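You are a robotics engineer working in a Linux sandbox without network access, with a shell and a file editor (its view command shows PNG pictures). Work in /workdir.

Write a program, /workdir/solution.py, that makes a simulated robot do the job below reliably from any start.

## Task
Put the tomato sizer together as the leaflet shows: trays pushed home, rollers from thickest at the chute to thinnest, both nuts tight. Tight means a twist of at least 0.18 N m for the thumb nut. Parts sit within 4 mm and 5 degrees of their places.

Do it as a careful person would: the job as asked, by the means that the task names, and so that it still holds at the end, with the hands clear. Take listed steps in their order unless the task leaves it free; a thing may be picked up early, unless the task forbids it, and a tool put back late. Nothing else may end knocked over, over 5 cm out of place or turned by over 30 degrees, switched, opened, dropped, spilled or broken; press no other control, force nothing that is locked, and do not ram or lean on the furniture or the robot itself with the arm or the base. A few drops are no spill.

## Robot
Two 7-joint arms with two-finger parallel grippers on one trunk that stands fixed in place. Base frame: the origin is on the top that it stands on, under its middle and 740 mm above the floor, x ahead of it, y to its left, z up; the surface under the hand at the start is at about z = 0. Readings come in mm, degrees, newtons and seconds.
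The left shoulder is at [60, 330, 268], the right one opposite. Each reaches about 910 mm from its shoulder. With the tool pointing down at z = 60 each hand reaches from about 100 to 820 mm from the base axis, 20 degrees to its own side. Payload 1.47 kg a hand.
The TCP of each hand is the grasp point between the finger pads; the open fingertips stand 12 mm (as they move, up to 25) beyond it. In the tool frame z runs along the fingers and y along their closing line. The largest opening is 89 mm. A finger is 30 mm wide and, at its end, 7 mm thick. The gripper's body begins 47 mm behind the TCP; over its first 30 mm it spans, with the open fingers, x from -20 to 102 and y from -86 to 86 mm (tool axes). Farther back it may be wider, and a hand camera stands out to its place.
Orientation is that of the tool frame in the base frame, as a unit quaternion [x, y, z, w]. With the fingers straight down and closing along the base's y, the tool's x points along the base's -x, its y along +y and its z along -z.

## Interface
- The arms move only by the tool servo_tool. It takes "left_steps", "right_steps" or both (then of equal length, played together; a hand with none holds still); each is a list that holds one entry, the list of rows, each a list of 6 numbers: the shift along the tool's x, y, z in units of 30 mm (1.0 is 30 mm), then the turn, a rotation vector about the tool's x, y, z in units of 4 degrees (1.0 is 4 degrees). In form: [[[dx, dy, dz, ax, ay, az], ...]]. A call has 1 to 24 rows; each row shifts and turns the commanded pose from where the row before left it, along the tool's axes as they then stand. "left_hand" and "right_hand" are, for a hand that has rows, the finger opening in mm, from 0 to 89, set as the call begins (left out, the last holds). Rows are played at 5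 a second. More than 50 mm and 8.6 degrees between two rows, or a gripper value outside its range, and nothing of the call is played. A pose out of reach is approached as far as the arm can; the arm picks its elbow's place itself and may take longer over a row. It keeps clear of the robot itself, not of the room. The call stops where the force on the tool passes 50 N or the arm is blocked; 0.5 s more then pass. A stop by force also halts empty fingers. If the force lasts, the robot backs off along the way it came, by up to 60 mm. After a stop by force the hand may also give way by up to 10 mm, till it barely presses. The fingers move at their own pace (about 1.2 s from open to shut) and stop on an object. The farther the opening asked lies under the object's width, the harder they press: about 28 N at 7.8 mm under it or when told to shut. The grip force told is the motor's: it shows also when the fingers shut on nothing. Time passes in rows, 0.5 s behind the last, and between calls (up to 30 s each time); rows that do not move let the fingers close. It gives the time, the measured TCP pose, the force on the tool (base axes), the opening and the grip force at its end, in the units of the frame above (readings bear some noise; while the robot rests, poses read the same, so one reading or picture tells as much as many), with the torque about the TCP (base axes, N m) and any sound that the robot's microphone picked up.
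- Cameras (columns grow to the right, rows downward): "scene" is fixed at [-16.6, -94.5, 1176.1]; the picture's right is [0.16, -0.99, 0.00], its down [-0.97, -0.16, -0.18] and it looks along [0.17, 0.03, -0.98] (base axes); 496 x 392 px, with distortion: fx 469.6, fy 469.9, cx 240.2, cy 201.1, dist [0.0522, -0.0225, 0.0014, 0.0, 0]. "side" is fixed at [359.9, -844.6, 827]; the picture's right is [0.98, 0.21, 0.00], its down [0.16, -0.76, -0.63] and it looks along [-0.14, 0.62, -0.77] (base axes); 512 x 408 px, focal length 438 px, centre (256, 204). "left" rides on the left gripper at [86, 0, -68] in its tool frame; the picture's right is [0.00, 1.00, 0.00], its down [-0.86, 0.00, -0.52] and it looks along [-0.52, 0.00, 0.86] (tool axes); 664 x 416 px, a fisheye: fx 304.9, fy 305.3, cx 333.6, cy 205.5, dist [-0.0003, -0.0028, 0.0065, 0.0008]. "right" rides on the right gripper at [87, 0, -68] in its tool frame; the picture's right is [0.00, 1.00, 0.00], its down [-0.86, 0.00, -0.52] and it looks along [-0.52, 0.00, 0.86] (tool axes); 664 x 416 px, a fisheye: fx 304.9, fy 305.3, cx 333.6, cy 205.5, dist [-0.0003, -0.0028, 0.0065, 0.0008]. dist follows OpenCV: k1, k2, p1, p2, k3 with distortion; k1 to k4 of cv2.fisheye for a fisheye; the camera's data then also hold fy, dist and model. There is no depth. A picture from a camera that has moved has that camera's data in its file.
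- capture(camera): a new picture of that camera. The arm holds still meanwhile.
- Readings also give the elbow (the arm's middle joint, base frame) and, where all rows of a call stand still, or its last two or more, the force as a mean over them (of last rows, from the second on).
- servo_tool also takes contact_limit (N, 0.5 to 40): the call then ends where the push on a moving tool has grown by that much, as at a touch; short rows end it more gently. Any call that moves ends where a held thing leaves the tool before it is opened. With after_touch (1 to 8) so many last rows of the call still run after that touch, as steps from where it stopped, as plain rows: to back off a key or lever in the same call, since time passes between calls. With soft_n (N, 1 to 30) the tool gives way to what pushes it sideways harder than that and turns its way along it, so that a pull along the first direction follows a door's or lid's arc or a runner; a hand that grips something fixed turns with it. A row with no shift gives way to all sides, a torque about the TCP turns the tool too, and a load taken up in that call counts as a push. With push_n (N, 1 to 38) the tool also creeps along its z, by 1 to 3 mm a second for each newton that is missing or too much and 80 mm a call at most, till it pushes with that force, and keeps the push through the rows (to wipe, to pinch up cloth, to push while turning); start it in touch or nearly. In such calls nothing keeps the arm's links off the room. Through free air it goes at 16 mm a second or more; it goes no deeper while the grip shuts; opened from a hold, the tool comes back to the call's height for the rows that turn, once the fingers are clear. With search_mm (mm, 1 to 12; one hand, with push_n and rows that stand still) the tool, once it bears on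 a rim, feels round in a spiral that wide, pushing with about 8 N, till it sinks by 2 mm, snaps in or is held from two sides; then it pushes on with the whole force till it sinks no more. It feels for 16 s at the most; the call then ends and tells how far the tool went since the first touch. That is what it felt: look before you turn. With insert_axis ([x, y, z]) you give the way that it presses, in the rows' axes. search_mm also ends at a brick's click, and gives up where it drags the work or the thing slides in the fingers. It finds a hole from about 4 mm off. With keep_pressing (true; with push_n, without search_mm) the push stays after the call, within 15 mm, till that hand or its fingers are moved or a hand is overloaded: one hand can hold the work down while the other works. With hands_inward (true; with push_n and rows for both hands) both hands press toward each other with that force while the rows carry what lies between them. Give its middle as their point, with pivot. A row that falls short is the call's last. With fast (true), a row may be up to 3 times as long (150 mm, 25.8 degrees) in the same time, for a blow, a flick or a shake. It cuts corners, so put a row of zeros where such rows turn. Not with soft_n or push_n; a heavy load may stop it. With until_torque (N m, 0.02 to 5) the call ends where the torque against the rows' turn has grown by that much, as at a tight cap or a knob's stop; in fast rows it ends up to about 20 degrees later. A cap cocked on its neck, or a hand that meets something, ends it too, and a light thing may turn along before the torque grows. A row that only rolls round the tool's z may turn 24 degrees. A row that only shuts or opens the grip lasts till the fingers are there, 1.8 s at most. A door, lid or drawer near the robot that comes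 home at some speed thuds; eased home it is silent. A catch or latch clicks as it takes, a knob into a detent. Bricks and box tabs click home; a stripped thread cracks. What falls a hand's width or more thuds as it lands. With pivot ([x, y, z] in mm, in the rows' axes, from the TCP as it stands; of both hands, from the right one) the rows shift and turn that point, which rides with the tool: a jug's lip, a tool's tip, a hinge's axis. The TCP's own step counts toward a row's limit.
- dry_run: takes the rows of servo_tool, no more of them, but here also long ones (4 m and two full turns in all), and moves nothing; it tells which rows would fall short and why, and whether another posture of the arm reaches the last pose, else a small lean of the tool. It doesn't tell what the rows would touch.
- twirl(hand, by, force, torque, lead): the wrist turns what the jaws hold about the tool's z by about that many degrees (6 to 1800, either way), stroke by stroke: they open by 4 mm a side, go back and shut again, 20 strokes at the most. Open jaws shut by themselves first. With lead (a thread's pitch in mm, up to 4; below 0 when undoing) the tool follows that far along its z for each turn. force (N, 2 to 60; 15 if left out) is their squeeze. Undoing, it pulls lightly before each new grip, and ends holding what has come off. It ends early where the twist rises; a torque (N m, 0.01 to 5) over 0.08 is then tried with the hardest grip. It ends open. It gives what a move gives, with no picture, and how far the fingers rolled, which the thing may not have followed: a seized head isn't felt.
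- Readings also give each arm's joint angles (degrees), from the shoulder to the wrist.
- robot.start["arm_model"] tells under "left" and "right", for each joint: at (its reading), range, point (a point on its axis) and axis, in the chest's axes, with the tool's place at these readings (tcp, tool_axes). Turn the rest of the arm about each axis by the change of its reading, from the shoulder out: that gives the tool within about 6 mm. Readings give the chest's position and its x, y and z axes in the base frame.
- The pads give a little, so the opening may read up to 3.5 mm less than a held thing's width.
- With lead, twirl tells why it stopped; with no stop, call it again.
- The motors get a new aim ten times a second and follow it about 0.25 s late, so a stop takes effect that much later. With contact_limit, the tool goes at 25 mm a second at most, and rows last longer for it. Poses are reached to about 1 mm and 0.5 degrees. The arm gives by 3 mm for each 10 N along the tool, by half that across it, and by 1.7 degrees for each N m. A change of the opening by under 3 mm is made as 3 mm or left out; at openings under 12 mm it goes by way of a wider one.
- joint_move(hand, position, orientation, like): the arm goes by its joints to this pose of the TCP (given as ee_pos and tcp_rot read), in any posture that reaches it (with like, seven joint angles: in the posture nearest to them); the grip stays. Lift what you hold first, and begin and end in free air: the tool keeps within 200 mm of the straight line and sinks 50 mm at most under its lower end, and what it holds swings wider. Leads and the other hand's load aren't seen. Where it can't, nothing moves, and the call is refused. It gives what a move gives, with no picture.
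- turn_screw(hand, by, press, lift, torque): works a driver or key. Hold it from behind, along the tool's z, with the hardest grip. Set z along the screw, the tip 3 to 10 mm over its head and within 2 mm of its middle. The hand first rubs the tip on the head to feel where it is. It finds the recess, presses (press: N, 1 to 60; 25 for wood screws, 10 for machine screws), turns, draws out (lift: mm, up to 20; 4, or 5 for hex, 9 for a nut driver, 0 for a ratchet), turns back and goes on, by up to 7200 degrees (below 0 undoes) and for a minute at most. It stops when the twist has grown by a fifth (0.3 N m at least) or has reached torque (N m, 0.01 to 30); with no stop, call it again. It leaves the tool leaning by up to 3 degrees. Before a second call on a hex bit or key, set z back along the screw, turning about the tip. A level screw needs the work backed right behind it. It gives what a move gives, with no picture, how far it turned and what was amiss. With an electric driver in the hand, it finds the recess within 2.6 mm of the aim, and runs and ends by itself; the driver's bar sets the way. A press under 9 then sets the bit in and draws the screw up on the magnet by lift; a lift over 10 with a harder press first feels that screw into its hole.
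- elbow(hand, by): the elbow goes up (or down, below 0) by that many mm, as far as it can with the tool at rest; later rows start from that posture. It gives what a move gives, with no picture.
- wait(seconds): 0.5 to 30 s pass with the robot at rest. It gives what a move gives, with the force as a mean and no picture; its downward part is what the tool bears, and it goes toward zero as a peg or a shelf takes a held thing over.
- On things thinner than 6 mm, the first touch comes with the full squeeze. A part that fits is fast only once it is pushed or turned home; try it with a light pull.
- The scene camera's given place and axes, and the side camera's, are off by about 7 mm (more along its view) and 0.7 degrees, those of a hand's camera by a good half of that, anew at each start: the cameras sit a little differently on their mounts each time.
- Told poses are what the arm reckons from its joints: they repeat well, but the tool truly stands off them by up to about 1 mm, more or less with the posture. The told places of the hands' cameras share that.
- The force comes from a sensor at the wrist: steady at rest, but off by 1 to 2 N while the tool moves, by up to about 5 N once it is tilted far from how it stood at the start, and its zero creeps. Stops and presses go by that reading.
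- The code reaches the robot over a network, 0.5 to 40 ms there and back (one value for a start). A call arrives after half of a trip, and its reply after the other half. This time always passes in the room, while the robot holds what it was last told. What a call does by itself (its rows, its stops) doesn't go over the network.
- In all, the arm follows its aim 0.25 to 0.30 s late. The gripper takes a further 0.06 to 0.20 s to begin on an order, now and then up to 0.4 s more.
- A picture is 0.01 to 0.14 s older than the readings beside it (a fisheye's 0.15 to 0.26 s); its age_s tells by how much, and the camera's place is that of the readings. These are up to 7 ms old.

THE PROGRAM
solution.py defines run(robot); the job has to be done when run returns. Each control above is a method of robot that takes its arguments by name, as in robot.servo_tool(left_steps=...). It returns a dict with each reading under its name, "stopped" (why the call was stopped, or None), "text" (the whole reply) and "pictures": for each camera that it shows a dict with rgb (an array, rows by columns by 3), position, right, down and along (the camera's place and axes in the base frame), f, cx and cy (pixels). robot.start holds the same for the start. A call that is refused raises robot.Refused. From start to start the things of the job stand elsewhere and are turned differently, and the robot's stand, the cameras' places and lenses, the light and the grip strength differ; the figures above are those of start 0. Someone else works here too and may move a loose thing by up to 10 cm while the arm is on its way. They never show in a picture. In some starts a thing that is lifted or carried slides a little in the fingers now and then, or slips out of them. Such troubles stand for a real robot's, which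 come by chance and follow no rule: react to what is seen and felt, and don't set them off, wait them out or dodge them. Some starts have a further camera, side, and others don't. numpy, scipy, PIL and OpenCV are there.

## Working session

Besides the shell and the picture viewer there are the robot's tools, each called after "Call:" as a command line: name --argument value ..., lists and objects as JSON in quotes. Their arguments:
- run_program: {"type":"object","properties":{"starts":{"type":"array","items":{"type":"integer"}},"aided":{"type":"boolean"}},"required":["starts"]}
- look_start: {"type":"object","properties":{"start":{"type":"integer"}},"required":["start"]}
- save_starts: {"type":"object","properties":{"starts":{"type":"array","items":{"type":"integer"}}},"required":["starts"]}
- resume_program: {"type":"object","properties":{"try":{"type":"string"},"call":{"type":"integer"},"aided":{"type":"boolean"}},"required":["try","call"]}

Start 0 reads:
time: 0.0
left_ee_pos: [383.3, 82.3, 305.2]
left_tcp_rot: [0.001, 1.0, 0.0, 0.0]
left_contact_force: [0.0, 0.0, 0.0]
left_ft_torque: [0.0, 0.0, 0.0]
left_finger_gap: 88.8
left_grasp_force: 0.1
left_joint angles: [43.9, -14.1, -5.8, 118.9, -1.5, 75.1, -141.4]
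left_elbow: [49.0, 347.9, 565.1]
right_ee_pos: [345.5, -182.4, 401.4]
right_tcp_rot: [-0.002, 1.0, -0.001, 0.0]
right_contact_force: [0.0, 0.0, 0.0]
right_ft_torque: [0.0, 0.0, 0.0]
right_finger_gap: 88.8
right_grasp_force: 0.1
right_joint angles: [60.4, -31.3, -22.1, 114.5, -11.4, 94.9, -139.9]
right_elbow: [22.1, -436.0, 544.0]
chest position: [-0.1, -0.1, 268.0]
chest axes: [[1.0, -0.0002, 0.0], [0.0002, 1.0, 0.0], [0.0, 0.0, 1.0]]
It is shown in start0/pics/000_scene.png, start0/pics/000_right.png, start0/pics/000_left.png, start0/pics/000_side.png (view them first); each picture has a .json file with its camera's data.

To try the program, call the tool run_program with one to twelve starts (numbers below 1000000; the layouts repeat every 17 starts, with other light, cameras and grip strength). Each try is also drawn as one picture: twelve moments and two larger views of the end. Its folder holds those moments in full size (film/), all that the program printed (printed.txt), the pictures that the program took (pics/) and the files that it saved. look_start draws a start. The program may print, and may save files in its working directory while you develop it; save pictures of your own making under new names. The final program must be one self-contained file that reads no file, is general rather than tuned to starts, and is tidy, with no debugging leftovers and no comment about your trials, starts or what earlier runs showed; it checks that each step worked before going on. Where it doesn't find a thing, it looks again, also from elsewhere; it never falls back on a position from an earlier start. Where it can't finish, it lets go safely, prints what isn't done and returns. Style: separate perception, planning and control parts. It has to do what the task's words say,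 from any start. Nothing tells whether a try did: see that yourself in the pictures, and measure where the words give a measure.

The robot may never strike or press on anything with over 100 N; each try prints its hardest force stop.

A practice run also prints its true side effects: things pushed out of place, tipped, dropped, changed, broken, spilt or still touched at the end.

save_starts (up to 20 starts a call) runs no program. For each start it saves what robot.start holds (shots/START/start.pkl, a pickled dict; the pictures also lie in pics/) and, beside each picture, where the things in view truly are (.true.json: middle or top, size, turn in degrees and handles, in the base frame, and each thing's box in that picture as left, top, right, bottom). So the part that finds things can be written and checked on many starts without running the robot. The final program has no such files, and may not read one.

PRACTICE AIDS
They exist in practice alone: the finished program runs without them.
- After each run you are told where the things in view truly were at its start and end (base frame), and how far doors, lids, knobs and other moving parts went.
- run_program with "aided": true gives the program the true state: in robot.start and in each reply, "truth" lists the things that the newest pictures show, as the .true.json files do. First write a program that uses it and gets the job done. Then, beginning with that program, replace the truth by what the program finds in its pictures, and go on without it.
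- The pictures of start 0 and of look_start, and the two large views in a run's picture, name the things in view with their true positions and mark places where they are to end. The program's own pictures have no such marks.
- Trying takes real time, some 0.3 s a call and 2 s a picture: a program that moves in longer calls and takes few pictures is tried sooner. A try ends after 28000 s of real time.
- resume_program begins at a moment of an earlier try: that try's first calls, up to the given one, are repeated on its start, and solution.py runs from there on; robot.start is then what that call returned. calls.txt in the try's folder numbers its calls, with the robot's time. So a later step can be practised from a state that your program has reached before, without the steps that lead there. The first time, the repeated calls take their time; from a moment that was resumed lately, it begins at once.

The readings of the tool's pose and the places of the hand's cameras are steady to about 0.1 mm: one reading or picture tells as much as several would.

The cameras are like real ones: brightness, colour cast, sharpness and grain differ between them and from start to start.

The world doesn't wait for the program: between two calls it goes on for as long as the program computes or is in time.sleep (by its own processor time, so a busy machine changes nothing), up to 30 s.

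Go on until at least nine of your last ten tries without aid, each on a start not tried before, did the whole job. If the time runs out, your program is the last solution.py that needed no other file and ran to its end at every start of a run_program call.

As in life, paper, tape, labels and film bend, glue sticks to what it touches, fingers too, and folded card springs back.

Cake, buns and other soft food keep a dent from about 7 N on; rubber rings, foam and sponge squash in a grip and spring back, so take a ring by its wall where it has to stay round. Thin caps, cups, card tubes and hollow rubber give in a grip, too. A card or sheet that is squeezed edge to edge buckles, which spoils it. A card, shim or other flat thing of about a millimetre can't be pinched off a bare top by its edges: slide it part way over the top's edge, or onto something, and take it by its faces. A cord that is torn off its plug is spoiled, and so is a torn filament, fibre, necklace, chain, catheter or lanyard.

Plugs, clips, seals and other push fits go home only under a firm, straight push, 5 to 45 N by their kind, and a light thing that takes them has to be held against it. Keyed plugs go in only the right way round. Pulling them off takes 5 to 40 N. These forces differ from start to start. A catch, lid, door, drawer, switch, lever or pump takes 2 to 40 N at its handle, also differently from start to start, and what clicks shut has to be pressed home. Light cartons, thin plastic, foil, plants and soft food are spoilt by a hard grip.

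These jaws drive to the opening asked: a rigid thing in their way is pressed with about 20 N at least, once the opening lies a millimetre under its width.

```bash
cd /workdir; ls -laR . | head -50; cat start0/pics/*.json; nproc; free -g; python3 -c "import cv2,scipy,numpy;print(cv2.__version__,scipy.__version__,numpy.__version__)"; pip list 2>/dev/null
```

```text
.:
total 16
drwxr-xr-x  4 agent agent 4096 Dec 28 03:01 .
drwxr-xr-x 22 root  root  4096 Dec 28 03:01 ..
drwxr-xr-x  2 agent agent 4096 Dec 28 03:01 pics
drwxr-xr-x  3 agent agent 4096 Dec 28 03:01 start0

./pics:
total 8
drwxr-xr-x 2 agent agent 4096 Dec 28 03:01 .
drwxr-xr-x 4 agent agent 4096 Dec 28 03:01 ..

./start0:
total 12
drwxr-xr-x 3 agent agent 4096 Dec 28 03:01 .
drwxr-xr-x 4 agent agent 4096 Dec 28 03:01 ..
drwxr-xr-x 2 agent agent 4096 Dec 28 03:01 pics

./start0/pics:
total 1296
drwxr-xr-x 2 agent agent   4096 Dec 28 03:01 .
drwxr-xr-x 3 agent agent   4096 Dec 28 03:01 ..
-rw-r--r-- 1 agent agent    269 Jan  1  1970 000_left.json
-rw-r--r-- 1 agent agent 355065 Jan  1  1970 000_left.png
-rw-r--r-- 1 agent agent    271 Jan  1  1970 000_right.json
-rw-r--r-- 1 agent agent 321884 Jan  1  1970 000_right.png
-rw-r--r-- 1 agent agent    269 Jan  1  1970 000_scene.json
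-rw-r--r-- 1 agent agent 263422 Jan  1  1970 000_scene.png
-rw-r--r-- 1 agent agent    194 Jan  1  1970 000_side.json
-rw-r--r-- 1 agent agent 353974 Jan  1  1970 000_side.png
{"position": [296.8, 82.3, 373.1], "right": [0.0017, 1.0, -0.0012], "down": [0.8559, -0.0008, 0.5171], "along": [0.5171, -0.002, -0.8559], "f": 304.9, "cx": 333.6, "cy": 205.5, "fy": 305.3, "dist": [-0.0003, -0.0028, 0.0065, 0.0008], "model": "fisheye", "age_s": 0.201}{"position": [258.4, -182.7, 469.3], "right": [-0.003, 1.0, -0.0034], "down": [0.8557, 0.0043, 0.5174], "along": [0.5174, -0.0014, -0.8557], "f": 304.9, "cx": 333.6, "cy": 205.5, "fy": 305.3, "dist": [-0.0003, -0.0028, 0.0065, 0.0008], "model": "fisheye", "age_s": 0.169}{"position": [-16.6, -94.5, 1176.1], "right": [0.1576, -0.9875, 0.0], "down": [-0.972, -0.1551, -0.1768], "along": [0.1746, 0.0279, -0.9843], "f": 469.6, "cx": 240.2, "cy": 201.1, "fy": 469.9, "dist": [0.0522, -0.0225, 0.0014, 0.0, 0], "model": "radial", "age_s": 0.08}{"position": [359.9, -844.6, 827.0], "right": [0.977, 0.2132, 0.0], "down": [0.1648, -0.7554, -0.6343], "along": [-0.1352, 0.6197, -0.7731], "f": 438.4, "cx": 256.0, "cy": 204.0, "age_s": 0.093}2
               total        used        free      shared  buff/cache   available
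Mem:               3           0           3           0           0           3
Swap:              0           0           0
4.12.0 1.16.1 2.3.5
```

View /workdir/start0/pics/000_scene.png

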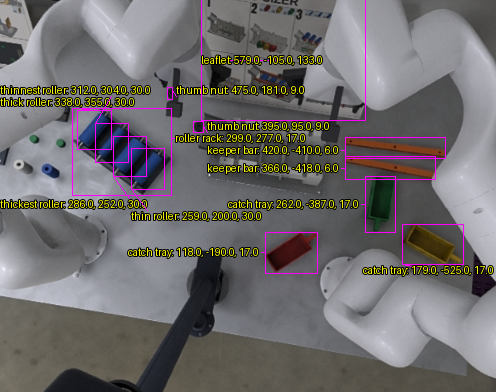

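View /workdir/start0/pics/000_right.png

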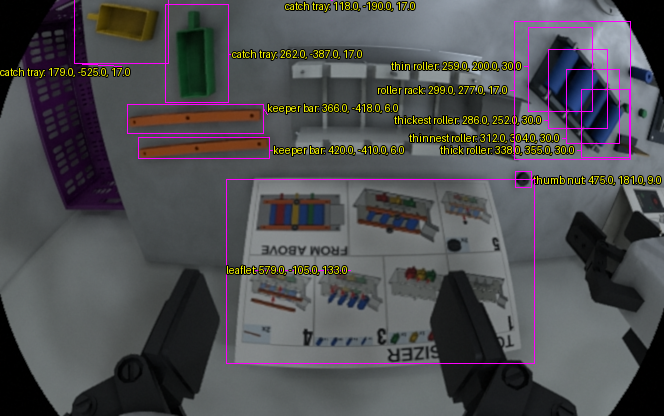

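View /workdir/start0/pics/000_left.png

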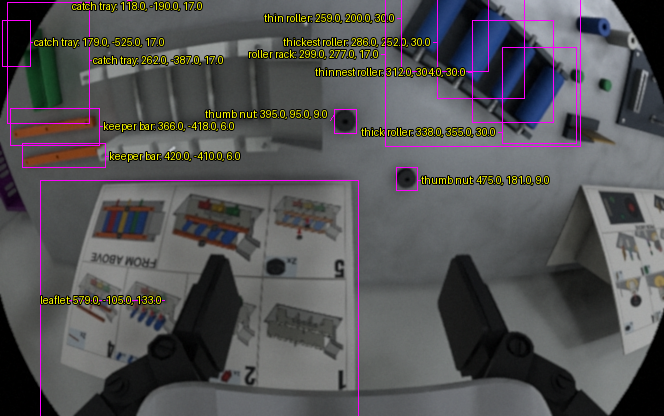

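View /workdir/start0/pics/000_side.png

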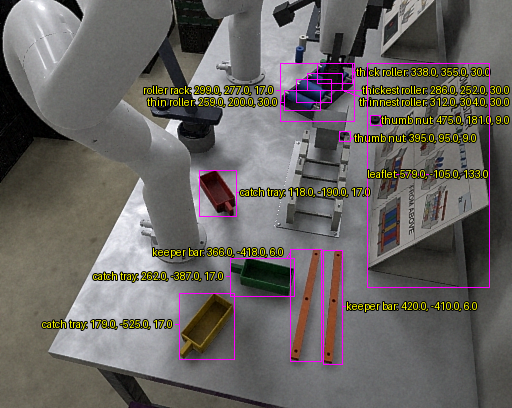

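Call:
save_starts --starts '[0,1,2,3,4,5,6,7,8,9,10,11,12,13,14,15,16]'

```text
shots/0: start.pkl, pics/000_scene.true.json, pics/000_right.true.json, pics/000_left.true.json, pics/000_side.true.json
shots/1: start.pkl, pics/000_scene.true.json, pics/000_right.true.json, pics/000_left.true.json, pics/000_side.true.json
shots/2: start.pkl, pics/000_scene.true.json, pics/000_right.true.json, pics/000_left.true.json, pics/000_side.true.json
shots/3: start.pkl, pics/000_scene.true.json, pics/000_right.true.json, pics/000_left.true.json, pics/000_side.true.json
shots/4: start.pkl, pics/000_scene.true.json, pics/000_right.true.json, pics/000_left.true.json, pics/000_side.true.json
shots/5: start.pkl, pics/000_scene.true.json, pics/000_right.true.json, pics/000_left.true.json, pics/000_side.true.json
shots/6: start.pkl, pics/000_scene.true.json, pics/000_right.true.json, pics/000_left.true.json, pics/000_side.true.json
shots/7: start.pkl, pics/000_scene.true.json, pics/000_right.true.json, pics/000_left.true.json, pics/000_side.true.json
shots/8: start.pkl, pics/000_scene.true.json, pics/000_right.true.json, pics/000_left.true.json, pics/000_side.true.json
shots/9: start.pkl, pics/000_scene.true.json, pics/000_right.true.json, pics/000_left.true.json, pics/000_side.true.json
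shots/10: start.pkl, pics/000_scene.true.json, pics/000_right.true.json, pics/000_left.true.json, pics/000_side.true.json
shots/11: start.pkl, pics/000_scene.true.json, pics/000_right.true.json, pics/000_left.true.json, pics/000_side.true.json
shots/12: start.pkl, pics/000_scene.true.json, pics/000_right.true.json, pics/000_left.true.json, pics/000_side.true.json
shots/13: start.pkl, pics/000_scene.true.json, pics/000_right.true.json, pics/000_left.true.json, pics/000_side.true.json
shots/14: start.pkl, pics/000_scene.true.json, pics/000_right.true.json, pics/000_left.true.json, pics/000_side.true.json
shots/15: start.pkl, pics/000_scene.true.json, pics/000_right.true.json, pics/000_left.true.json, pics/000_side.true.json
shots/16: start.pkl, pics/000_scene.true.json, pics/000_right.true.json, pics/000_left.true.json, pics/000_side.true.json
```

```bash
cd /workdir; ls -R shots/0; cat shots/0/pics/*scene.true.json; python3 -c "
import pickle
d=pickle.load(open('shots/0/start.pkl','rb'))
for k,v in d.items():
    if k!='pictures': print(k,repr(v)[:2500])
print({k:list(v.keys()) for k,v in d['pictures'].items()})
"
```

```text
shots/0:
pics
start.pkl

shots/0/pics:
000_left.json
000_left.png
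000_left.true.json
000_right.json
000_right.png
000_right.true.json
000_scene.json
000_scene.png
000_scene.true.json
000_side.json
000_side.png
000_side.true.json
{"time_s": 0.0, "things": [{"name": "catch tray", "centre": [262.0, -387.0, 17.0], "size": [50.0, 134.0, 34.0], "yaw": -93.0, "tilt": 0, "foot_top_z": [0.0, 34.0], "box": [365, 176, 395, 232]}, {"name": "catch tray", "centre": [179.0, -525.0, 17.0], "size": [50.0, 134.0, 34.0], "yaw": -21.0, "tilt": 0, "foot_top_z": [0.0, 34.0], "box": [402, 224, 463, 264]}, {"name": "catch tray", "centre": [118.0, -190.0, 17.0], "size": [50.0, 134.0, 34.0], "yaw": 42.0, "tilt": 0, "foot_top_z": [0.0, 34.0], "box": [265, 232, 317, 273]}, {"name": "thickest roller", "centre": [286.0, 252.0, 30.0], "size": [40.0, 124.0, 40.0], "yaw": -117.0, "tilt": 11, "foot_top_z": [6.0, 53.0], "box": [113, 136, 146, 176]}, {"name": "thick roller", "centre": [338.0, 355.0, 30.0], "size": [34.0, 124.0, 34.0], "yaw": -117.0, "tilt": 11, "foot_top_z": [10.0, 50.0], "box": [77, 110, 111, 149]}, {"name": "thin roller", "centre": [259.0, 200.0, 30.0], "size": [28.0, 124.0, 28.0], "yaw": -117.0, "tilt": 11, "foot_top_z": [14.0, 46.0], "box": [131, 148, 164, 189]}, {"name": "thinnest roller", "centre": [312.0, 304.0, 30.0], "size": [22.0, 124.0, 22.0], "yaw": -117.0, "tilt": 11, "foot_top_z": [17.0, 43.0], "box": [95, 123, 128, 162]}, {"name": "keeper bar", "centre": [366.0, -418.0, 6.0], "size": [250.0, 16.0, 12.0], "yaw": -92.0, "tilt": 0, "foot_top_z": [0.0, 12.0], "box": [345, 156, 435, 179]}, {"name": "keeper bar", "centre": [420.0, -410.0, 6.0], "size": [250.0, 16.0, 12.0], "yaw": -89.0, "tilt": 0, "foot_top_z": [0.0, 12.0], "box": [345, 137, 445, 158]}, {"name": "thumb nut", "centre": [395.0, 95.0, 9.0], "size": [28.0, 28.0, 17.0], "yaw": 100.0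, "tilt": 0, "foot_top_z": [0.0, 17.0], "box": [193, 121, 203, 132]}, {"name": "thumb nut", "centre": [475.0, 181.0, 9.0], "size": [28.0, 28.0, 17.0], "yaw": 122.0, "tilt": 0, "foot_top_z": [0.0, 17.0], "box": [167, 87, 172, 99]}, {"name": "leaflet", "centre": [579.0, -105.0, 133.0], "size": [420.0, 193.0, 265.0], "yaw": -90.0, "tilt": 0, "foot_top_z": [0.0, 265.0], "box": [201, -1, 365, 120]}, {"name": "roller rack", "centre": [299.0, 277.0, 17.0], "size": [220.0, 120.0, 34.0], "yaw": -117.0, "tilt": 0, "foot_top_z": [0.0, 34.0], "box": [72, 108, 171, 195]}]}stopped None
text 'time: 0.0\nleft_ee_pos: [383.3, 82.3, 305.2]\nleft_tcp_rot: [0.001, 1.0, 0.0, 0.0]\nleft_contact_force: [0.0, 0.0, 0.0]\nleft_ft_torque: [0.0, 0.0, 0.0]\nleft_finger_gap: 88.8\nleft_grasp_force: 0.1\nleft_joint angles: [43.9, -14.1, -5.8, 118.9, -1.5, 75.1, -141.4]\nleft_elbow: [49.0, 347.9, 565.1]\nright_ee_pos: [345.5, -182.4, 401.4]\nright_tcp_rot: [-0.002, 1.0, -0.001, 0.0]\nright_contact_force: [0.0, 0.0, 0.0]\nright_ft_torque: [0.0, 0.0, 0.0]\nright_finger_gap: 88.8\nright_grasp_force: 0.1\nright_joint angles: [60.4, -31.3, -22.1, 114.5, -11.4, 94.9, -139.9]\nright_elbow: [22.1, -436.0, 544.0]\nchest position: [-0.1, -0.1, 268.0]\nchest axes: [[1.0, -0.0002, 0.0], [0.0002, 1.0, 0.0], [0.0, 0.0, 1.0]]'
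time 0.0
left_ee_pos [383.3, 82.3, 305.2]
left_tcp_rot [0.001, 1.0, 0.0, 0.0]
left_contact_force [0.0, 0.0, 0.0]
left_ft_torque [0.0, 0.0, 0.0]
left_finger_gap 88.8
left_grasp_force 0.1
left_joint angles [43.9, -14.1, -5.8, 118.9, -1.5, 75.1, -141.4]
left_elbow [49.0, 347.9, 565.1]
right_ee_pos [345.5, -182.4, 401.4]
right_tcp_rot [-0.002, 1.0, -0.001, 0.0]
right_contact_force [0.0, 0.0, 0.0]
right_ft_torque [0.0, 0.0, 0.0]
right_finger_gap 88.8
right_grasp_force 0.1
right_joint angles [60.4, -31.3, -22.1, 114.5, -11.4, 94.9, -139.9]
right_elbow [22.1, -436.0, 544.0]
chest position [-0.1, -0.1, 268.0]
chest axes [[1.0, -0.0002, 0.0], [0.0002, 1.0, 0.0], [0.0, 0.0, 1.0]]
arm_model {'left': {'at': [43.93, -14.06, -5.76, 118.87, -1.45, 75.14, -141.35], 'range': [[-175.0, 175.0], [-116.0, 118.0], [-175.0, 175.0], [-3.0, 181.0], [-175.0, 175.0], [-95.0, 178.0], [-175.0, 175.0]], 'point': [[60.0, 330.0, 0.0], [60.0, 330.0, 0.0], [8.7, 379.4, 284.3], [48.9, 348.0, 296.9], [323.9, 130.1, 283.9], [323.9, 130.1, 283.9], [383.2, 82.6, 186.9]], 'axis': [[0.0, 0.0, -1.0], [0.6938, 0.7202, 0.0], [0.175, -0.1686, -0.97], [0.6202, 0.7841, -0.0244], [-0.7542, 0.6045, 0.2566], [0.6255, 0.7803, 0.0001], [0.0, -0.0002, 1.0]], 'slides': [False, False, False, False, False, False, False], 'tcp': [383.2, 82.6, 37.1], 'tool_axes': [[-1.0, 0.0012, 0.0001], [0.0012, 1.0, 0.0002], [0.0, 0.0002, -1.0]]}, 'right': {'at': [60.4, -31.33, -22.07, 114.48, -11.42, 94.91, -139.89], 'range': [[-175.0, 175.0], [-116.0, 118.0], [-175.0, 175.0], [-3.0, 181.0], [-175.0, 175.0], [-95.0, 178.0], [-175.0, 175.0]], 'point': [[60.0, -330.0, 0.0], [60.0, -330.0, 0.0], [-15.3, -462.5, 250.3], [22.4, -436.1, 275.6], [287.5, -231.0, 380.3], [287.5, -231.0, 380.3], [345.5, -182.0, 283.2]], 'axis': [[0.0, 0.0, 1.0], [-0.8695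, 0.4939, 0.0], [-0.2568, -0.4521, 0.8542], [-0.6473, 0.7368, 0.1954], [0.7596, 0.6449, 0.0846], [-0.6471, 0.7624, -0.002], [0.0005, -0.0021, -1.0]], 'slides': [False, False, False, False, False, False, False], 'tcp': [345.6, -182.3, 133.4], 'tool_axes': [[-1.0, -0.0036, -0.0005], [-0.0036, 1.0, -0.0021], [0.0005, -0.0021, -1.0]]}}
{'scene': ['position', 'right', 'down', 'along', 'f', 'cx', 'cy', 'fy', 'dist', 'model', 'age_s', 'rgb'], 'right': ['position', 'right', 'down', 'along', 'f', 'cx', 'cy', 'fy', 'dist', 'model', 'age_s', 'rgb'], 'left': ['position', 'right', 'down', 'along', 'f', 'cx', 'cy', 'fy', 'dist', 'model', 'age_s', 'rgb'], 'side': ['position', 'right', 'down', 'along', 'f', 'cx', 'cy', 'age_s', 'rgb']}
```

```bash
cd /workdir; mkdir -p v dev; cat > dev/mont.py <<'E'
import cv2,sys,numpy as np
def mont(ims,cols,out,scale=1):
    h=max(i.shape[0] for i in ims); w=max(i.shape[1] for i in ims)
    rows=(len(ims)+cols-1)//cols
    M=np.zeros((rows*h,cols*w,3),np.uint8)
    for k,i in enumerate(ims):
        r,c=divmod(k,cols); M[r*h:r*h+i.shape[0],c*w:c*w+i.shape[1]]=i
    if scale!=1: M=cv2.resize(M,None,fx=scale,fy=scale,interpolation=cv2.INTER_CUBIC if scale>1 else cv2.INTER_AREA)
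    cv2.imwrite(out,M)
if __name__=='__main__':
    mont([cv2.imread(f) for f in sys.argv[4:]],int(sys.argv[2]),sys.argv[1],float(sys.argv[3]))
E
python3 dev/mont.py v/a.png 3 1 shots/{1,2,3,4,5,6,7,8,9}/pics/000_scene.png
python3 - <<'E'
import json,glob
for s in range(17):
    T={}
    for f in glob.glob(f'shots/{s}/pics/*.true.json'):
        for t in json.load(open(f))['things']:
            T[(t['name'],tuple(t['centre']))]=t
    sh={'catch tray':'T','keeper bar':'B','thumb nut':'N','leaflet':'L','roller rack':'RK','thickest roller':'r40','thick roller':'r34','thin roller':'r28','thinnest roller':'r22'}
    print(s,' '.join(f"{sh.get(k[0],k[0])}({k[1][0]:.0f},{k[1][1]:.0f},{t['yaw']:.0f})" for k,t in sorted(T.items()) if not k[0].endswith('roller')), {tuple(t['size']) for t in T.values()} if s<3 else '')
E
```

```text
0 T(118,-190,42) T(179,-525,-21) T(262,-387,-93) B(366,-418,-92) B(420,-410,-89) L(579,-105,-90) RK(299,277,-117) N(395,95,100) N(475,181,122) {(220.0, 120.0, 34.0), (420.0, 193.0, 265.0), (50.0, 134.0, 34.0), (28.0, 124.0, 28.0), (34.0, 124.0, 34.0), (22.0, 124.0, 22.0), (250.0, 16.0, 12.0), (40.0, 124.0, 40.0), (28.0, 28.0, 17.0)}
1 T(203,-415,134) T(238,-776,154) T(297,-609,-89) B(417,-622,-98) B(480,-620,94) peel plate(425,225,-90) plate stand(425,225,-90) retaining cap(345,190,-90) RK(211,-30,-50) N(439,-84,-82) N(643,-34,125) {(220.0, 120.0, 34.0), (50.0, 134.0, 34.0), (26.0, 26.0, 50.0), (70.0, 40.0, 15.0), (60.0, 3.0, 60.0), (28.0, 124.0, 28.0), (34.0, 124.0, 34.0), (22.0, 124.0, 22.0), (250.0, 16.0, 12.0), (40.0, 124.0, 40.0), (20.0, 20.0, 16.0), (28.0, 28.0, 17.0)}
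2 T(201,-246,-101) T(227,-96,-99) T(264,-367,-132) B(405,-337,-93) B(446,-304,-91) L(591,58,-87) RK(223,270,-105) N(557,415,-143) N(587,341,25) {(220.0, 120.0, 34.0), (420.0, 193.0, 265.0), (50.0, 134.0, 34.0), (28.0, 124.0, 28.0), (34.0, 124.0, 34.0), (22.0, 124.0, 22.0), (250.0, 16.0, 12.0), (40.0, 124.0, 40.0), (28.0, 28.0, 17.0)}
3 T(80,-499,-105) T(198,-207,23) T(343,-479,-14) B(420,-462,-91) B(475,-492,-90) L(610,-175,-90) RK(243,189,-127) N(473,47,103) N(495,176,-45) 
4 T(220,-467,63) T(252,-316,53) T(292,-624,-40) B(420,-456,-85) B(614,-536,-133) L(621,-173,-87) RK(193,125,-106) N(323,175,-98) N(422,74,35) 
5 T(171,-119,143) T(198,-286,-112) T(400,-244,-117) B(338,-413,-11) B(524,-348,-93) L(606,23,-90) peel plate(425,625,-90) retaining cap(345,590,-90) RK(269,342,-65) N(457,387,-148) N(531,285,-97) 
6 T(161,-108,-135) T(256,-358,-69) T(343,-504,10) B(433,-405,-83) B(492,-313,-95) L(629,-55,-90) RK(272,236,-74) N(395,342,36) N(429,163,133) 
7 T(159,-193,152) T(227,-510,-79) T(314,-376,-103) B(419,-382,-94) B(513,-385,-71) L(603,-33,-87) RK(242,246,-86) N(342,186,83) N(366,336,87) 
8 T(134,-47,-144) T(251,-298,91) T(303,-431,81) B(403,-318,-92) B(547,-344,147) L(624,-2,-92) RK(334,324,-85) N(455,437,145) N(457,203,172) 
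9 T(238,-189,29) T(310,-572,-103) T(312,-436,-118) B(424,-502,-92) B(567,-514,-137) L(629,-155,-90) RK(208,149,-94) N(390,139,-124) N(439,211,127) 
10 T(192,-828,-62) T(192,-560,-73) T(354,-751,93) B(460,-761,-88) B(501,-768,-89) peel plate(425,125,-90) plate stand(425,125,-90) retaining cap(345,90,-90) RK(204,-132,-77) N(467,-205,-90) N(511,-132,-165) 
11 T(85,-104,-103) T(211,-471,62) T(219,-307,46) B(382,-380,-104) B(471,-368,86) L(546,11,-92) RK(186,148,-109) N(368,318,98) N(406,226,-90) 
12 T(116,-714,-162) T(252,-640,91) T(342,-869,-139) B(463,-767,-76) B(569,-777,111) peel plate(425,125,-90) retaining cap(345,90,-90) RK(243,-123,-55) N(412,-209,-140) N(568,-112,41) 
13 T(206,-208,111) T(232,-315,86) T(283,-450,77) B(410,-360,-90) B(576,-394,-134) L(598,-59,-99) peel plate(425,525,-90) retaining cap(345,490,-90) RK(376,308,-77) N(547,206,-57) N(609,234,-99) 
14 T(187,-518,-95) T(219,-309,-164) T(237,-699,57) B(400,-572,-90) B(588,-604,-145) L(621,-260,-89) RK(186,-61,-97) N(350,91,14) N(481,55,147) 
15 T(218,-332,-117) T(247,-462,-99) T(281,-569,-95) B(444,-505,-88) B(486,-289,-90) L(621,-172,-92) retaining cap(345,390,-90) RK(240,166,-60) N(448,130,54) N(540,132,142) 
16 T(104,-479,-103) T(130,-179,-152) T(207,-370,-71) B(337,-446,-90) B(466,-488,36) L(567,-126,-89) RK(247,231,-120) N(387,122,12) N(558,194,-98) 
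```

View /workdir/v/a.png

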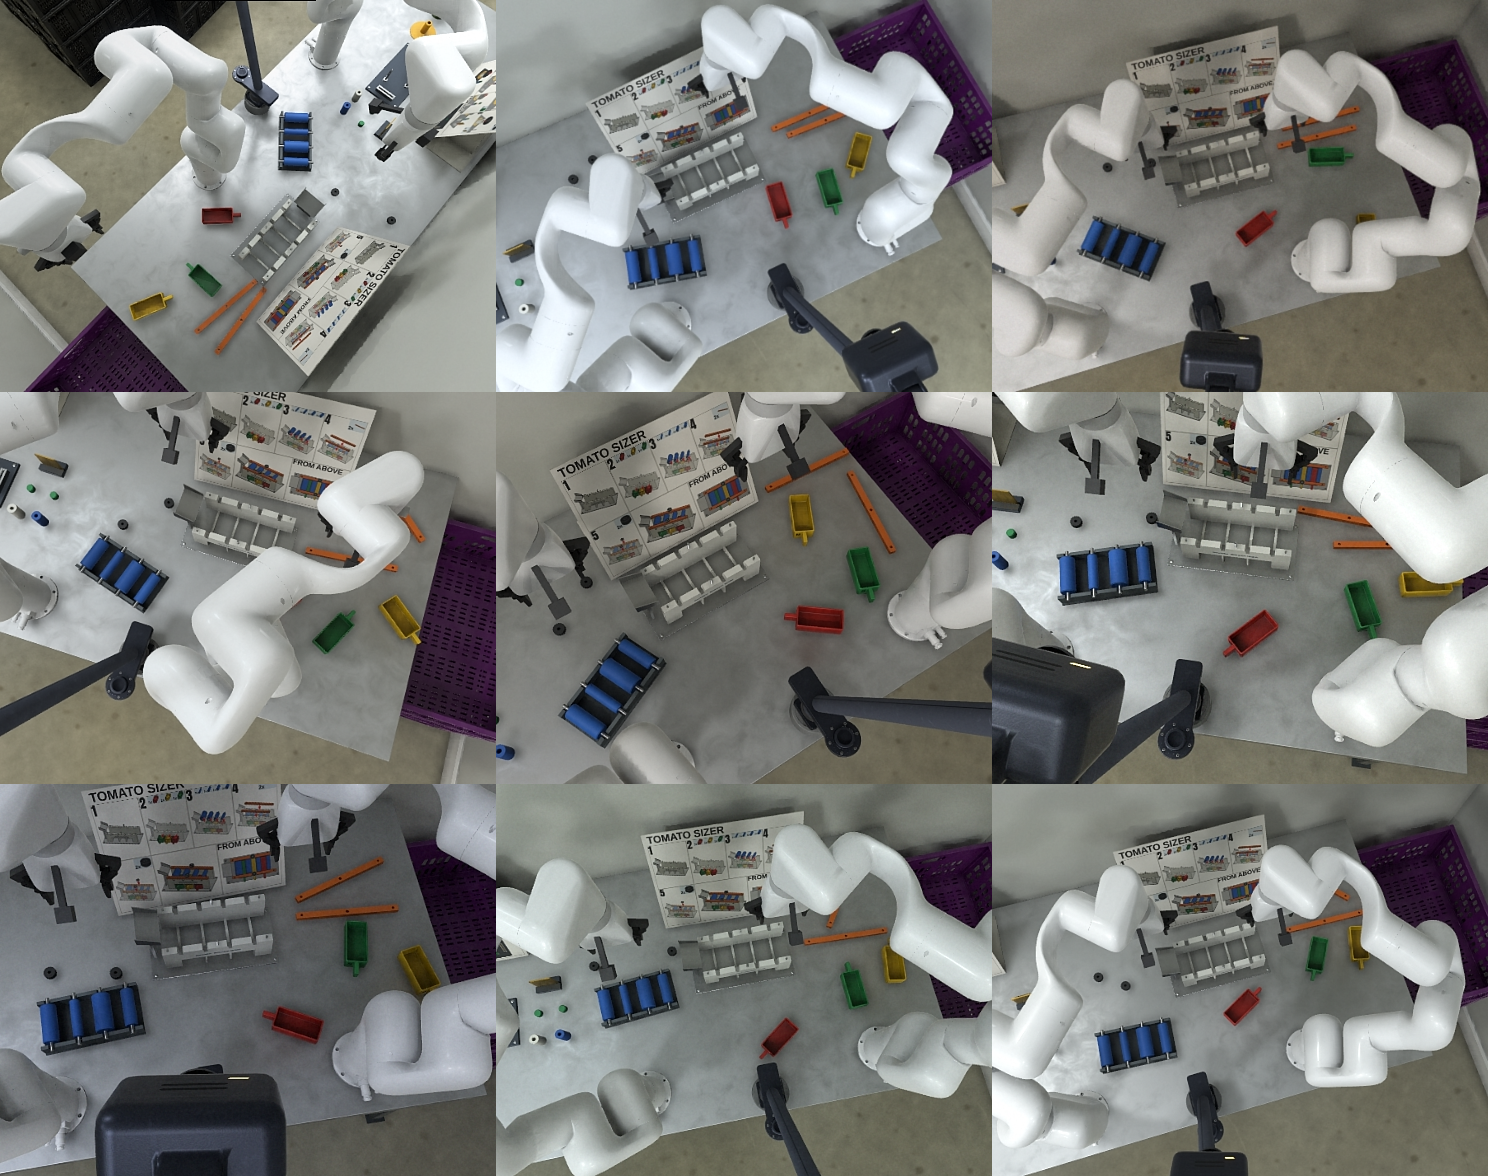

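```bash
cd /workdir; python3 dev/mont.py v/a.png 4 0.85 shots/{0,10,11,12,13,14,15,16}/pics/000_scene.png; python3 - <<'E'
import pickle
for s in range(17):
    d=pickle.load(open(f'shots/{s}/start.pkl','rb'))
    print(s,d['left_ee_pos'],d['left_tcp_rot'],d['right_ee_pos'],d['right_tcp_rot'],d['chest position'],d['arm_model']['right']['point'][0], d['pictures']['scene']['position'],list(d['pictures']), d['pictures']['left']['f'],d['pictures']['left']['rgb'].shape)
E
```

```text
0 [383.3, 82.3, 305.2] [0.001, 1.0, 0.0, 0.0] [345.5, -182.4, 401.4] [-0.002, 1.0, -0.001, 0.0] [-0.1, -0.1, 268.0] [60.0, -330.0, 0.0] [ -16.6  -94.5 1176.1] ['scene', 'right', 'left', 'side'] 304.9 (416, 664, 3)
1 [462.6, -9.6, 333.9] [0.0, 1.0, 0.0, 0.0] [68.6, -730.2, 354.2] [-0.001, 1.0, 0.0, -0.001] [0.0, -0.1, 268.0] [60.0, -330.0, 0.0] [ 423.2 -560.3 1166.2] ['scene', 'right', 'left', 'side'] 304.9 (416, 664, 3)
2 [310.1, 239.4, 385.4] [-0.001, 1.0, -0.001, 0.0] [508.4, -53.0, 339.2] [0.0, 1.0, 0.0, 0.0] [-0.1, 0.0, 267.9] [60.0, -330.0, 0.0] [  22.1  151.4 1518.8] ['scene', 'right', 'left', 'side'] 304.9 (416, 664, 3)
3 [389.2, 39.0, 328.7] [0.0, 1.0, -0.001, 0.001] [356.1, -295.7, 338.4] [0.001, 1.0, 0.0, 0.0] [0.1, 0.1, 268.1] [60.0, -330.0, 0.0] [-106.9  -23.5 1519.6] ['scene', 'right', 'left', 'side'] 304.9 (416, 664, 3)
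4 [462.7, -18.6, 328.4] [0.0, 1.0, 0.001, 0.001] [362.6, -403.4, 310.4] [0.002, 1.0, 0.001, -0.001] [-0.2, -0.0, 268.0] [60.0, -330.0, 0.0] [   7.  -277.2 1190.9] ['scene', 'right', 'left', 'side'] 304.9 (416, 664, 3)
5 [382.6, 324.8, 343.6] [0.0, 1.0, 0.0, 0.001] [379.8, -97.6, 388.3] [0.001, 1.0, 0.0, 0.0] [-0.1, 0.0, 268.0] [60.0, -330.0, 0.0] [ -92.   249.9 1162.2] ['scene', 'right', 'left', 'side'] 304.9 (416, 664, 3)
6 [358.0, 157.7, 322.6] [-0.001, 1.0, -0.002, -0.001] [377.9, -102.9, 334.0] [0.0, 1.0, 0.0, 0.0] [-0.1, -0.1, 268.1] [60.0, -330.0, 0.0] [-147.4 -124.7 1109.2] ['scene', 'right', 'left', 'side'] 304.9 (416, 664, 3)
7 [351.5, 172.9, 356.4] [0.0, 1.0, 0.0, 0.0] [402.5, -228.7, 322.0] [0.0, 1.0, 0.0, 0.001] [0.3, 0.1, 267.9] [60.0, -330.0, 0.0] [-147.   -16.5 1136.2] ['scene', 'right', 'left', 'side'] 304.9 (416, 664, 3)
8 [369.1, 278.3, 379.1] [0.001, 1.0, 0.0, 0.0] [382.0, -87.2, 341.4] [0.0, 1.0, 0.0, 0.001] [-0.1, 0.2, 268.0] [60.0, -330.0, 0.0] [  27.8   72.7 1219.5] ['scene', 'right', 'left', 'side'] 304.9 (416, 664, 3)
9 [391.1, 19.7, 398.7] [0.0, 1.0, 0.0, 0.0] [368.3, -279.8, 361.8] [0.0, 1.0, 0.001, 0.0] [-0.1, -0.1, 267.9] [60.0, -330.0, 0.0] [ -44.5  -57.2 1534.4] ['scene', 'right', 'left', 'side'] 304.9 (416, 664, 3)
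10 [454.1, -89.1, 298.8] [0.0, 1.0, 0.0, 0.0] [68.6, -730.4, 306.2] [0.0, 1.0, 0.0, 0.0] [0.1, -0.2, 267.9] [60.0, -330.0, 0.0] [  24.  -243.1 1160.6] ['scene', 'right', 'left', 'side'] 304.9 (416, 664, 3)
11 [381.6, 88.1, 324.3] [0.001, 1.0, -0.001, 0.001] [327.5, -214.5, 356.2] [0.0, 1.0, 0.0, 0.0] [-0.0, 0.1, 267.9] [60.0, -330.0, 0.0] [-168.6  -53.4 1144.4] ['scene', 'right', 'left', 'side'] 304.9 (416, 664, 3)
12 [318.0, -41.3, 405.7] [0.0, 1.0, 0.0, 0.0] [68.3, -730.5, 320.5] [0.002, 1.0, 0.001, -0.001] [0.2, 0.1, 268.0] [60.0, -330.0, 0.0] [ 410.1 -563.6 1239.2] ['scene', 'right', 'left', 'side'] 304.9 (416, 664, 3)
13 [406.6, 221.0, 296.4] [0.0, 1.0, 0.0, 0.0] [346.6, -181.5, 383.3] [-0.001, 1.0, -0.001, 0.0] [0.1, 0.2, 268.1] [60.0, -330.0, 0.0] [ 257.7 -173.9 1255.8] ['scene', 'right', 'left', 'side'] 304.9 (416, 664, 3)
14 [316.5, -50.4, 404.0] [0.0, 1.0, 0.0, -0.001] [357.3, -440.8, 347.3] [0.0, 1.0, 0.001, 0.001] [0.1, -0.1, 268.0] [60.0, -330.0, 0.0] [ 572.4 -447.  1169.2] ['scene', 'right', 'left', 'side'] 304.9 (416, 664, 3)
15 [383.7, 79.2, 325.3] [0.0, 1.0, 0.0, 0.0] [156.3, -718.8, 357.4] [0.0, 1.0, 0.0, 0.0] [-0.1, 0.1, 268.1] [60.0, -330.0, 0.0] [ 373.6 -398.3 1531.9] ['scene', 'right', 'left', 'side'] 304.9 (416, 664, 3)
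16 [384.6, 72.4, 303.9] [0.001, 1.0, 0.0, 0.001] [338.0, -198.2, 393.3] [0.0, 1.0, 0.001, 0.001] [0.2, -0.1, 268.1] [60.0, -330.0, 0.0] [-93.4 -16.8 782.5] ['scene', 'right', 'left', 'side'] 304.9 (416, 664, 3)
```

View /workdir/v/a.png

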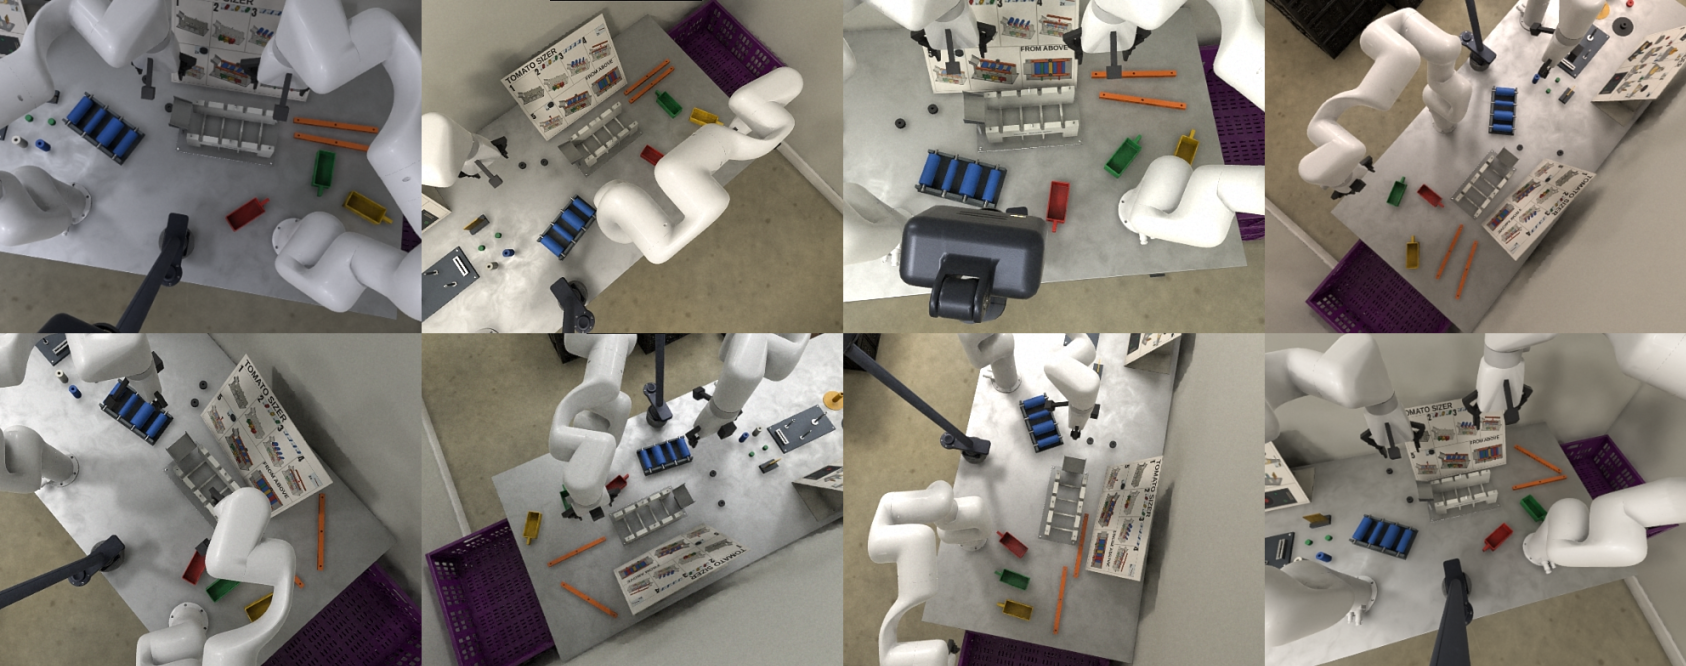

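```bash
cd /workdir; cat > dev/lib0.py <<'E'
import numpy as np, cv2, pickle, time
from scipy.spatial.transform import Rotation as Rot
np.set_printoptions(precision=1,suppress=True,linewidth=200)
DOWN=np.array([[-1.,0,0],[0,1,0],[0,0,-1]])
def rz(a): return Rot.from_euler('z',a,degrees=True).as_matrix()
def ry(a): return Rot.from_euler('y',a,degrees=True).as_matrix()
def rx(a): return Rot.from_euler('x',a,degrees=True).as_matrix()
class Bot:
    def __init__(s,robot):
        s.r=robot; s.last=robot.start; s.n=0
    def pose(s,h):
        return np.array(s.last[h+'_ee_pos'],float),Rot.from_quat(s.last[h+'_tcp_rot']).as_matrix()
    def rows(s,p0,R0,p1,R1,step=40,astep=8):
        rv=Rot.from_matrix(R0.T@R1).as_rotvec()
        n=max(1,int(np.ceil(max(np.linalg.norm(p1-p0)/step,np.degrees(np.linalg.norm(rv))/astep))))
        out=[];R=R0
        for i in range(n):
            out.append([*(R.T@(p1-p0)/n/30),*(np.degrees(rv)/n/4)])
            R=R@Rot.from_rotvec(rv/n).as_matrix()
        return [[float(x) for x in r] for r in out]
    def servo(s,h,rows,grip=None,**kw):
        for i in range(0,len(rows),24):
            a={h+'_steps':[rows[i:i+24]]}
            if grip is not None: a[h+'_hand']=grip
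            s.last=s.r.servo_tool(**a,**kw)
            if s.last['stopped']: print('STOP',s.last['stopped']); break
        return s.last
    def go(s,h,p,R=None,grip=None,step=40,astep=8,v=True,**kw):
        p0,R0=s.pose(h); p=np.array(p,float)
        if R is None: R=R0
        s.servo(h,s.rows(p0,R0,p,R,step,astep),grip,**kw)
        p1,R1=s.pose(h)
        if v: print(h,'t',s.last['time'],'at',p1,'err',p1-p,round(np.degrees(Rot.from_matrix(R.T@R1).magnitude()),2),'F',s.last[h+'_contact_force'],'gap',s.last[h+'_finger_gap'])
    def grip(s,h,g):
        s.servo(h,[[0]*6],g); print('grip',s.last[h+'_finger_gap'],s.last[h+'_grasp_force'],s.last[h+'_contact_force'])
    def shot(s,cam,name):
        s.last=s.r.capture(camera=cam)
        d=dict(s.last['pictures'][cam]); d['reply']={k:v for k,v in s.last.items() if k!='pictures'}
        pickle.dump(d,open(name+'.pkl','wb')); return d
    def look(s,h,target,dist,R,name,grip=None):
        al=R@np.array([-.517,0,.856]); c=np.array(target,float)-al*dist
        s.go(h,c-R@np.array([86,0,-68.]),R,grip=grip); s.last=s.r.wait(seconds=0.5); return s.shot(h,name)
E
cat dev/lib0.py > solution.py; cat >> solution.py <<'E'
def run(robot):
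    b=Bot(robot)
    b.go('left',[330,300,330],DOWN)
    print(b.last['text']); print(b.last.keys(), b.last['pictures'].keys())
    R=ry(-25)@DOWN
    for i,(y,z) in enumerate([(-220,180),(-105,180),(10,180),(10,80),(-105,80),(-220,80)]):
        b.look('right',[490+z*0.55,y,z+20],190,R,f'leaf{i}')
    b.go('right',[330,-100,250],DOWN)
    b.look('right',[380,-90,50],200,DOWN,'fr0')
    b.look('right',[380,-90,50],220,ry(25)@DOWN,'fr1')
    b.look('right',[380,-90,50],220,rz(60)@DOWN,'fr2')
    b.look('right',[380,-90,50],220,rz(-60)@DOWN,'fr3')
    b.look('right',[360,-90,40],220,ry(-25)@DOWN,'fr4')
E
```

```text
(no output)
```

Call:
run_program --starts '[0]' --aided true

```text
start 0: the program crashed; ended at 6 s after 4 calls; force stops 0; side effects: none; picture: runs/002_start0/film.png
truly, at the start (base frame, mm): catch tray middle [262.0, -387.0, 17.0], turned -93.0 degrees; catch tray middle [179.0, -525.0, 17.0], turned -21.0 degrees; catch tray middle [118.0, -190.0, 17.0], turned 42.0 degrees; thickest roller middle [286.0, 252.0, 30.0], turned -117.0 degrees; thick roller middle [338.0, 355.0, 30.0], turned -117.0 degrees; thin roller middle [259.0, 200.0, 30.0], turned -117.0 degrees; thinnest roller middle [312.0, 304.0, 30.0], turned -117.0 degrees; keeper bar middle [366.0, -418.0, 6.0], turned -92.0 degrees; keeper bar middle [420.0, -410.0, 6.0], turned -89.0 degrees; thumb nut middle [395.0, 95.0, 9.0], turned 100.0 degrees; thumb nut middle [475.0, 181.0, 9.0], turned 122.0 degrees; leaflet middle [579.0, -105.0, 133.0], turned -90.0 degrees; roller rack middle [299.0, 277.0, 17.0], turned -117.0 degrees
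truly, at the end (base frame, mm): catch tray middle [262.0, -387.0, 17.0], turned -93.0 degrees; catch tray middle [179.0, -525.0, 17.0], turned -21.0 degrees; catch tray middle [118.0, -190.0, 17.0], turned 42.0 degrees; thickest roller middle [286.0, 252.0, 30.0], turned -117.0 degrees; thick roller middle [338.0, 355.0, 30.0], turned -117.0 degrees; thin roller middle [259.0, 200.0, 30.0], turned -117.0 degrees; thinnest roller middle [312.0, 304.0, 30.0], turned -117.0 degrees; keeper bar middle [366.0, -418.0, 6.0], turned -92.0 degrees; keeper bar middle [420.0, -410.0, 6.0], turned -89.0 degrees; thumb nut middle [395.0, 95.0, 9.0], turned 100.0 degrees; thumb nut middle [475.0, 181.0, 9.0], turned 122.0 degrees; leaflet middle [579.0, -105.0, 133.0], turned -90.0 degrees; roller rack middle [299.0, 277.0, 17.0], turned -117.0 degrees; peel plate middle [375.0, 475.0, 36.0], turned -90.0 degrees; retaining cap middle [295.0, 440.0, 8.0], turned -90.0 degrees; guide roller middle [215.0, 440.0, 25.0], turned -90.0 degrees
left t 2.6 at [329.7 300.3 329.8] err [-0.3  0.3 -0.2] 0.11 F [0.1, -0.4, 0.1] gap 88.8
time: 2.6
left_ee_pos: [329.7, 300.3, 329.8]
left_tcp_rot: [0.001, 1.0, 0.0, 0.0]
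left_contact_force: [0.1, -0.4, 0.1]
left_ft_torque: [0.06, 0.01, 0.0]
left_finger_gap: 88.8
left_grasp_force: 0.0
left_joint angles: [34.0, -43.7, -18.2, 134.5, -12.5, 87.8, -158.9]
left_elbow: [-69.0, 437.0, 514.0]
right_ee_pos: [345.5, -182.3, 401.4]
right_tcp_rot: [-0.002, 1.0, -0.001, 0.0]
right_contact_force: [0.0, -0.3, 0.1]
right_ft_torque: [0.04, 0.01, 0.0]
right_finger_gap: 88.8
right_grasp_force: 0.1
right_joint angles: [60.4, -31.3, -22.1, 114.5, -11.4, 94.9, -139.9]
right_elbow: [22.1, -436.0, 544.0]
left joints allow a turn about the tool's z of: [100.0, -360.0]
chest position: [-0.1, -0.1, 268.0]
chest axes: [[1.0, 0.0, 0.0], [0.0, 1.0, 0.0], [0.0, 0.0, 1.0]]
dict_keys(['stopped', 'text', 'time', 'left_ee_pos', 'left_tcp_rot', 'left_contact_force', 'left_ft_torque', 'left_finger_gap', 'left_grasp_force', 'left_joint angles', 'left_elbow', 'right_ee_pos', 'right_tcp_rot', 'right_contact_force', 'right_ft_torque', 'right_finger_gap', 'right_grasp_force', 'right_joint angles', 'right_elbow', "left joints allow a turn about the tool's z of", 'chest position', 'chest axes', 'truth', 'pictures']) dict_keys([])
right t 4.5 at [ 537.4 -220.2  280.1] err [-0.5 -0.2 -0.5] 0.23 F [-0.4, -0.2, -0.2] gap 88.8
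Traceback (most recent call last):
  File "solution.py", line 49, in run
    b.look('right',[490+z*0.55,y,z+20],190,R,f'leaf{i}')
    ~~~~~~^^^^^^^^^^^^^^^^^^^^^^^^^^^^^^^^^^^^^^^^^^^^^^
  File "solution.py", line 42, in look
    s.go(h,c-R@np.array([86,0,-68.]),R,grip=grip); s.last=s.r.wait(seconds=0.5); return s.shot(h,name)
    ~~~~^^^^^^^^^^^^^^^^^^^^^^^^^^^^^^^^^^^^^^^^^
  File "solution.py", line 29, in go
    p0,R0=s.pose(h); p=np.array(p,float)
          ~~~~~~^^^
  File "solution.py", line 12, in pose
    return np.array(s.last[h+'_ee_pos'],float),Rot.from_quat(s.last[h+'_tcp_rot']).as_matrix()
                    ~~~~~~^^^^^^^^^^^^^
KeyError: 'right_ee_pos'
```

```bash
cd /workdir; python3 - <<'E'
s=open('dev/lib0.py').read()
s=s.replace("""        s.last=s.r.capture(camera=cam)
        d=dict(s.last['pictures'][cam]); d['reply']={k:v for k,v in s.last.items() if k!='pictures'}""","""        c=s.r.capture(camera=cam)
        d=dict(c['pictures'][cam]); d['reply']={k:v for k,v in s.last.items() if k!='pictures'}; d['truth']=c.get('truth')""")
open('dev/lib0.py','w').write(s)
E
cat dev/lib0.py > solution.py; cat >> solution.py <<'E'
def run(robot):
    b=Bot(robot)
    b.go('left',[330,300,330],DOWN)
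    R=ry(-25)@DOWN
    for i,(y,z) in enumerate([(-240,170),(-105,170),(30,170),(30,60),(-105,60),(-240,60)]):
        b.look('right',[490+z*0.55,y,z+10],170,R,f'leaf{i}')
    b.go('right',[330,-100,250],DOWN)
    b.look('right',[380,-90,50],200,DOWN,'fr0')
    b.look('right',[380,-90,50],220,ry(20)@DOWN,'fr1')
    b.look('right',[380,-90,50],220,rz(60)@DOWN,'fr2')
    b.look('right',[380,-90,50],220,rz(-60)@DOWN,'fr3')
    b.look('right',[360,-90,40],220,ry(-25)@DOWN,'fr4')
E
```

```text
(no output)
```

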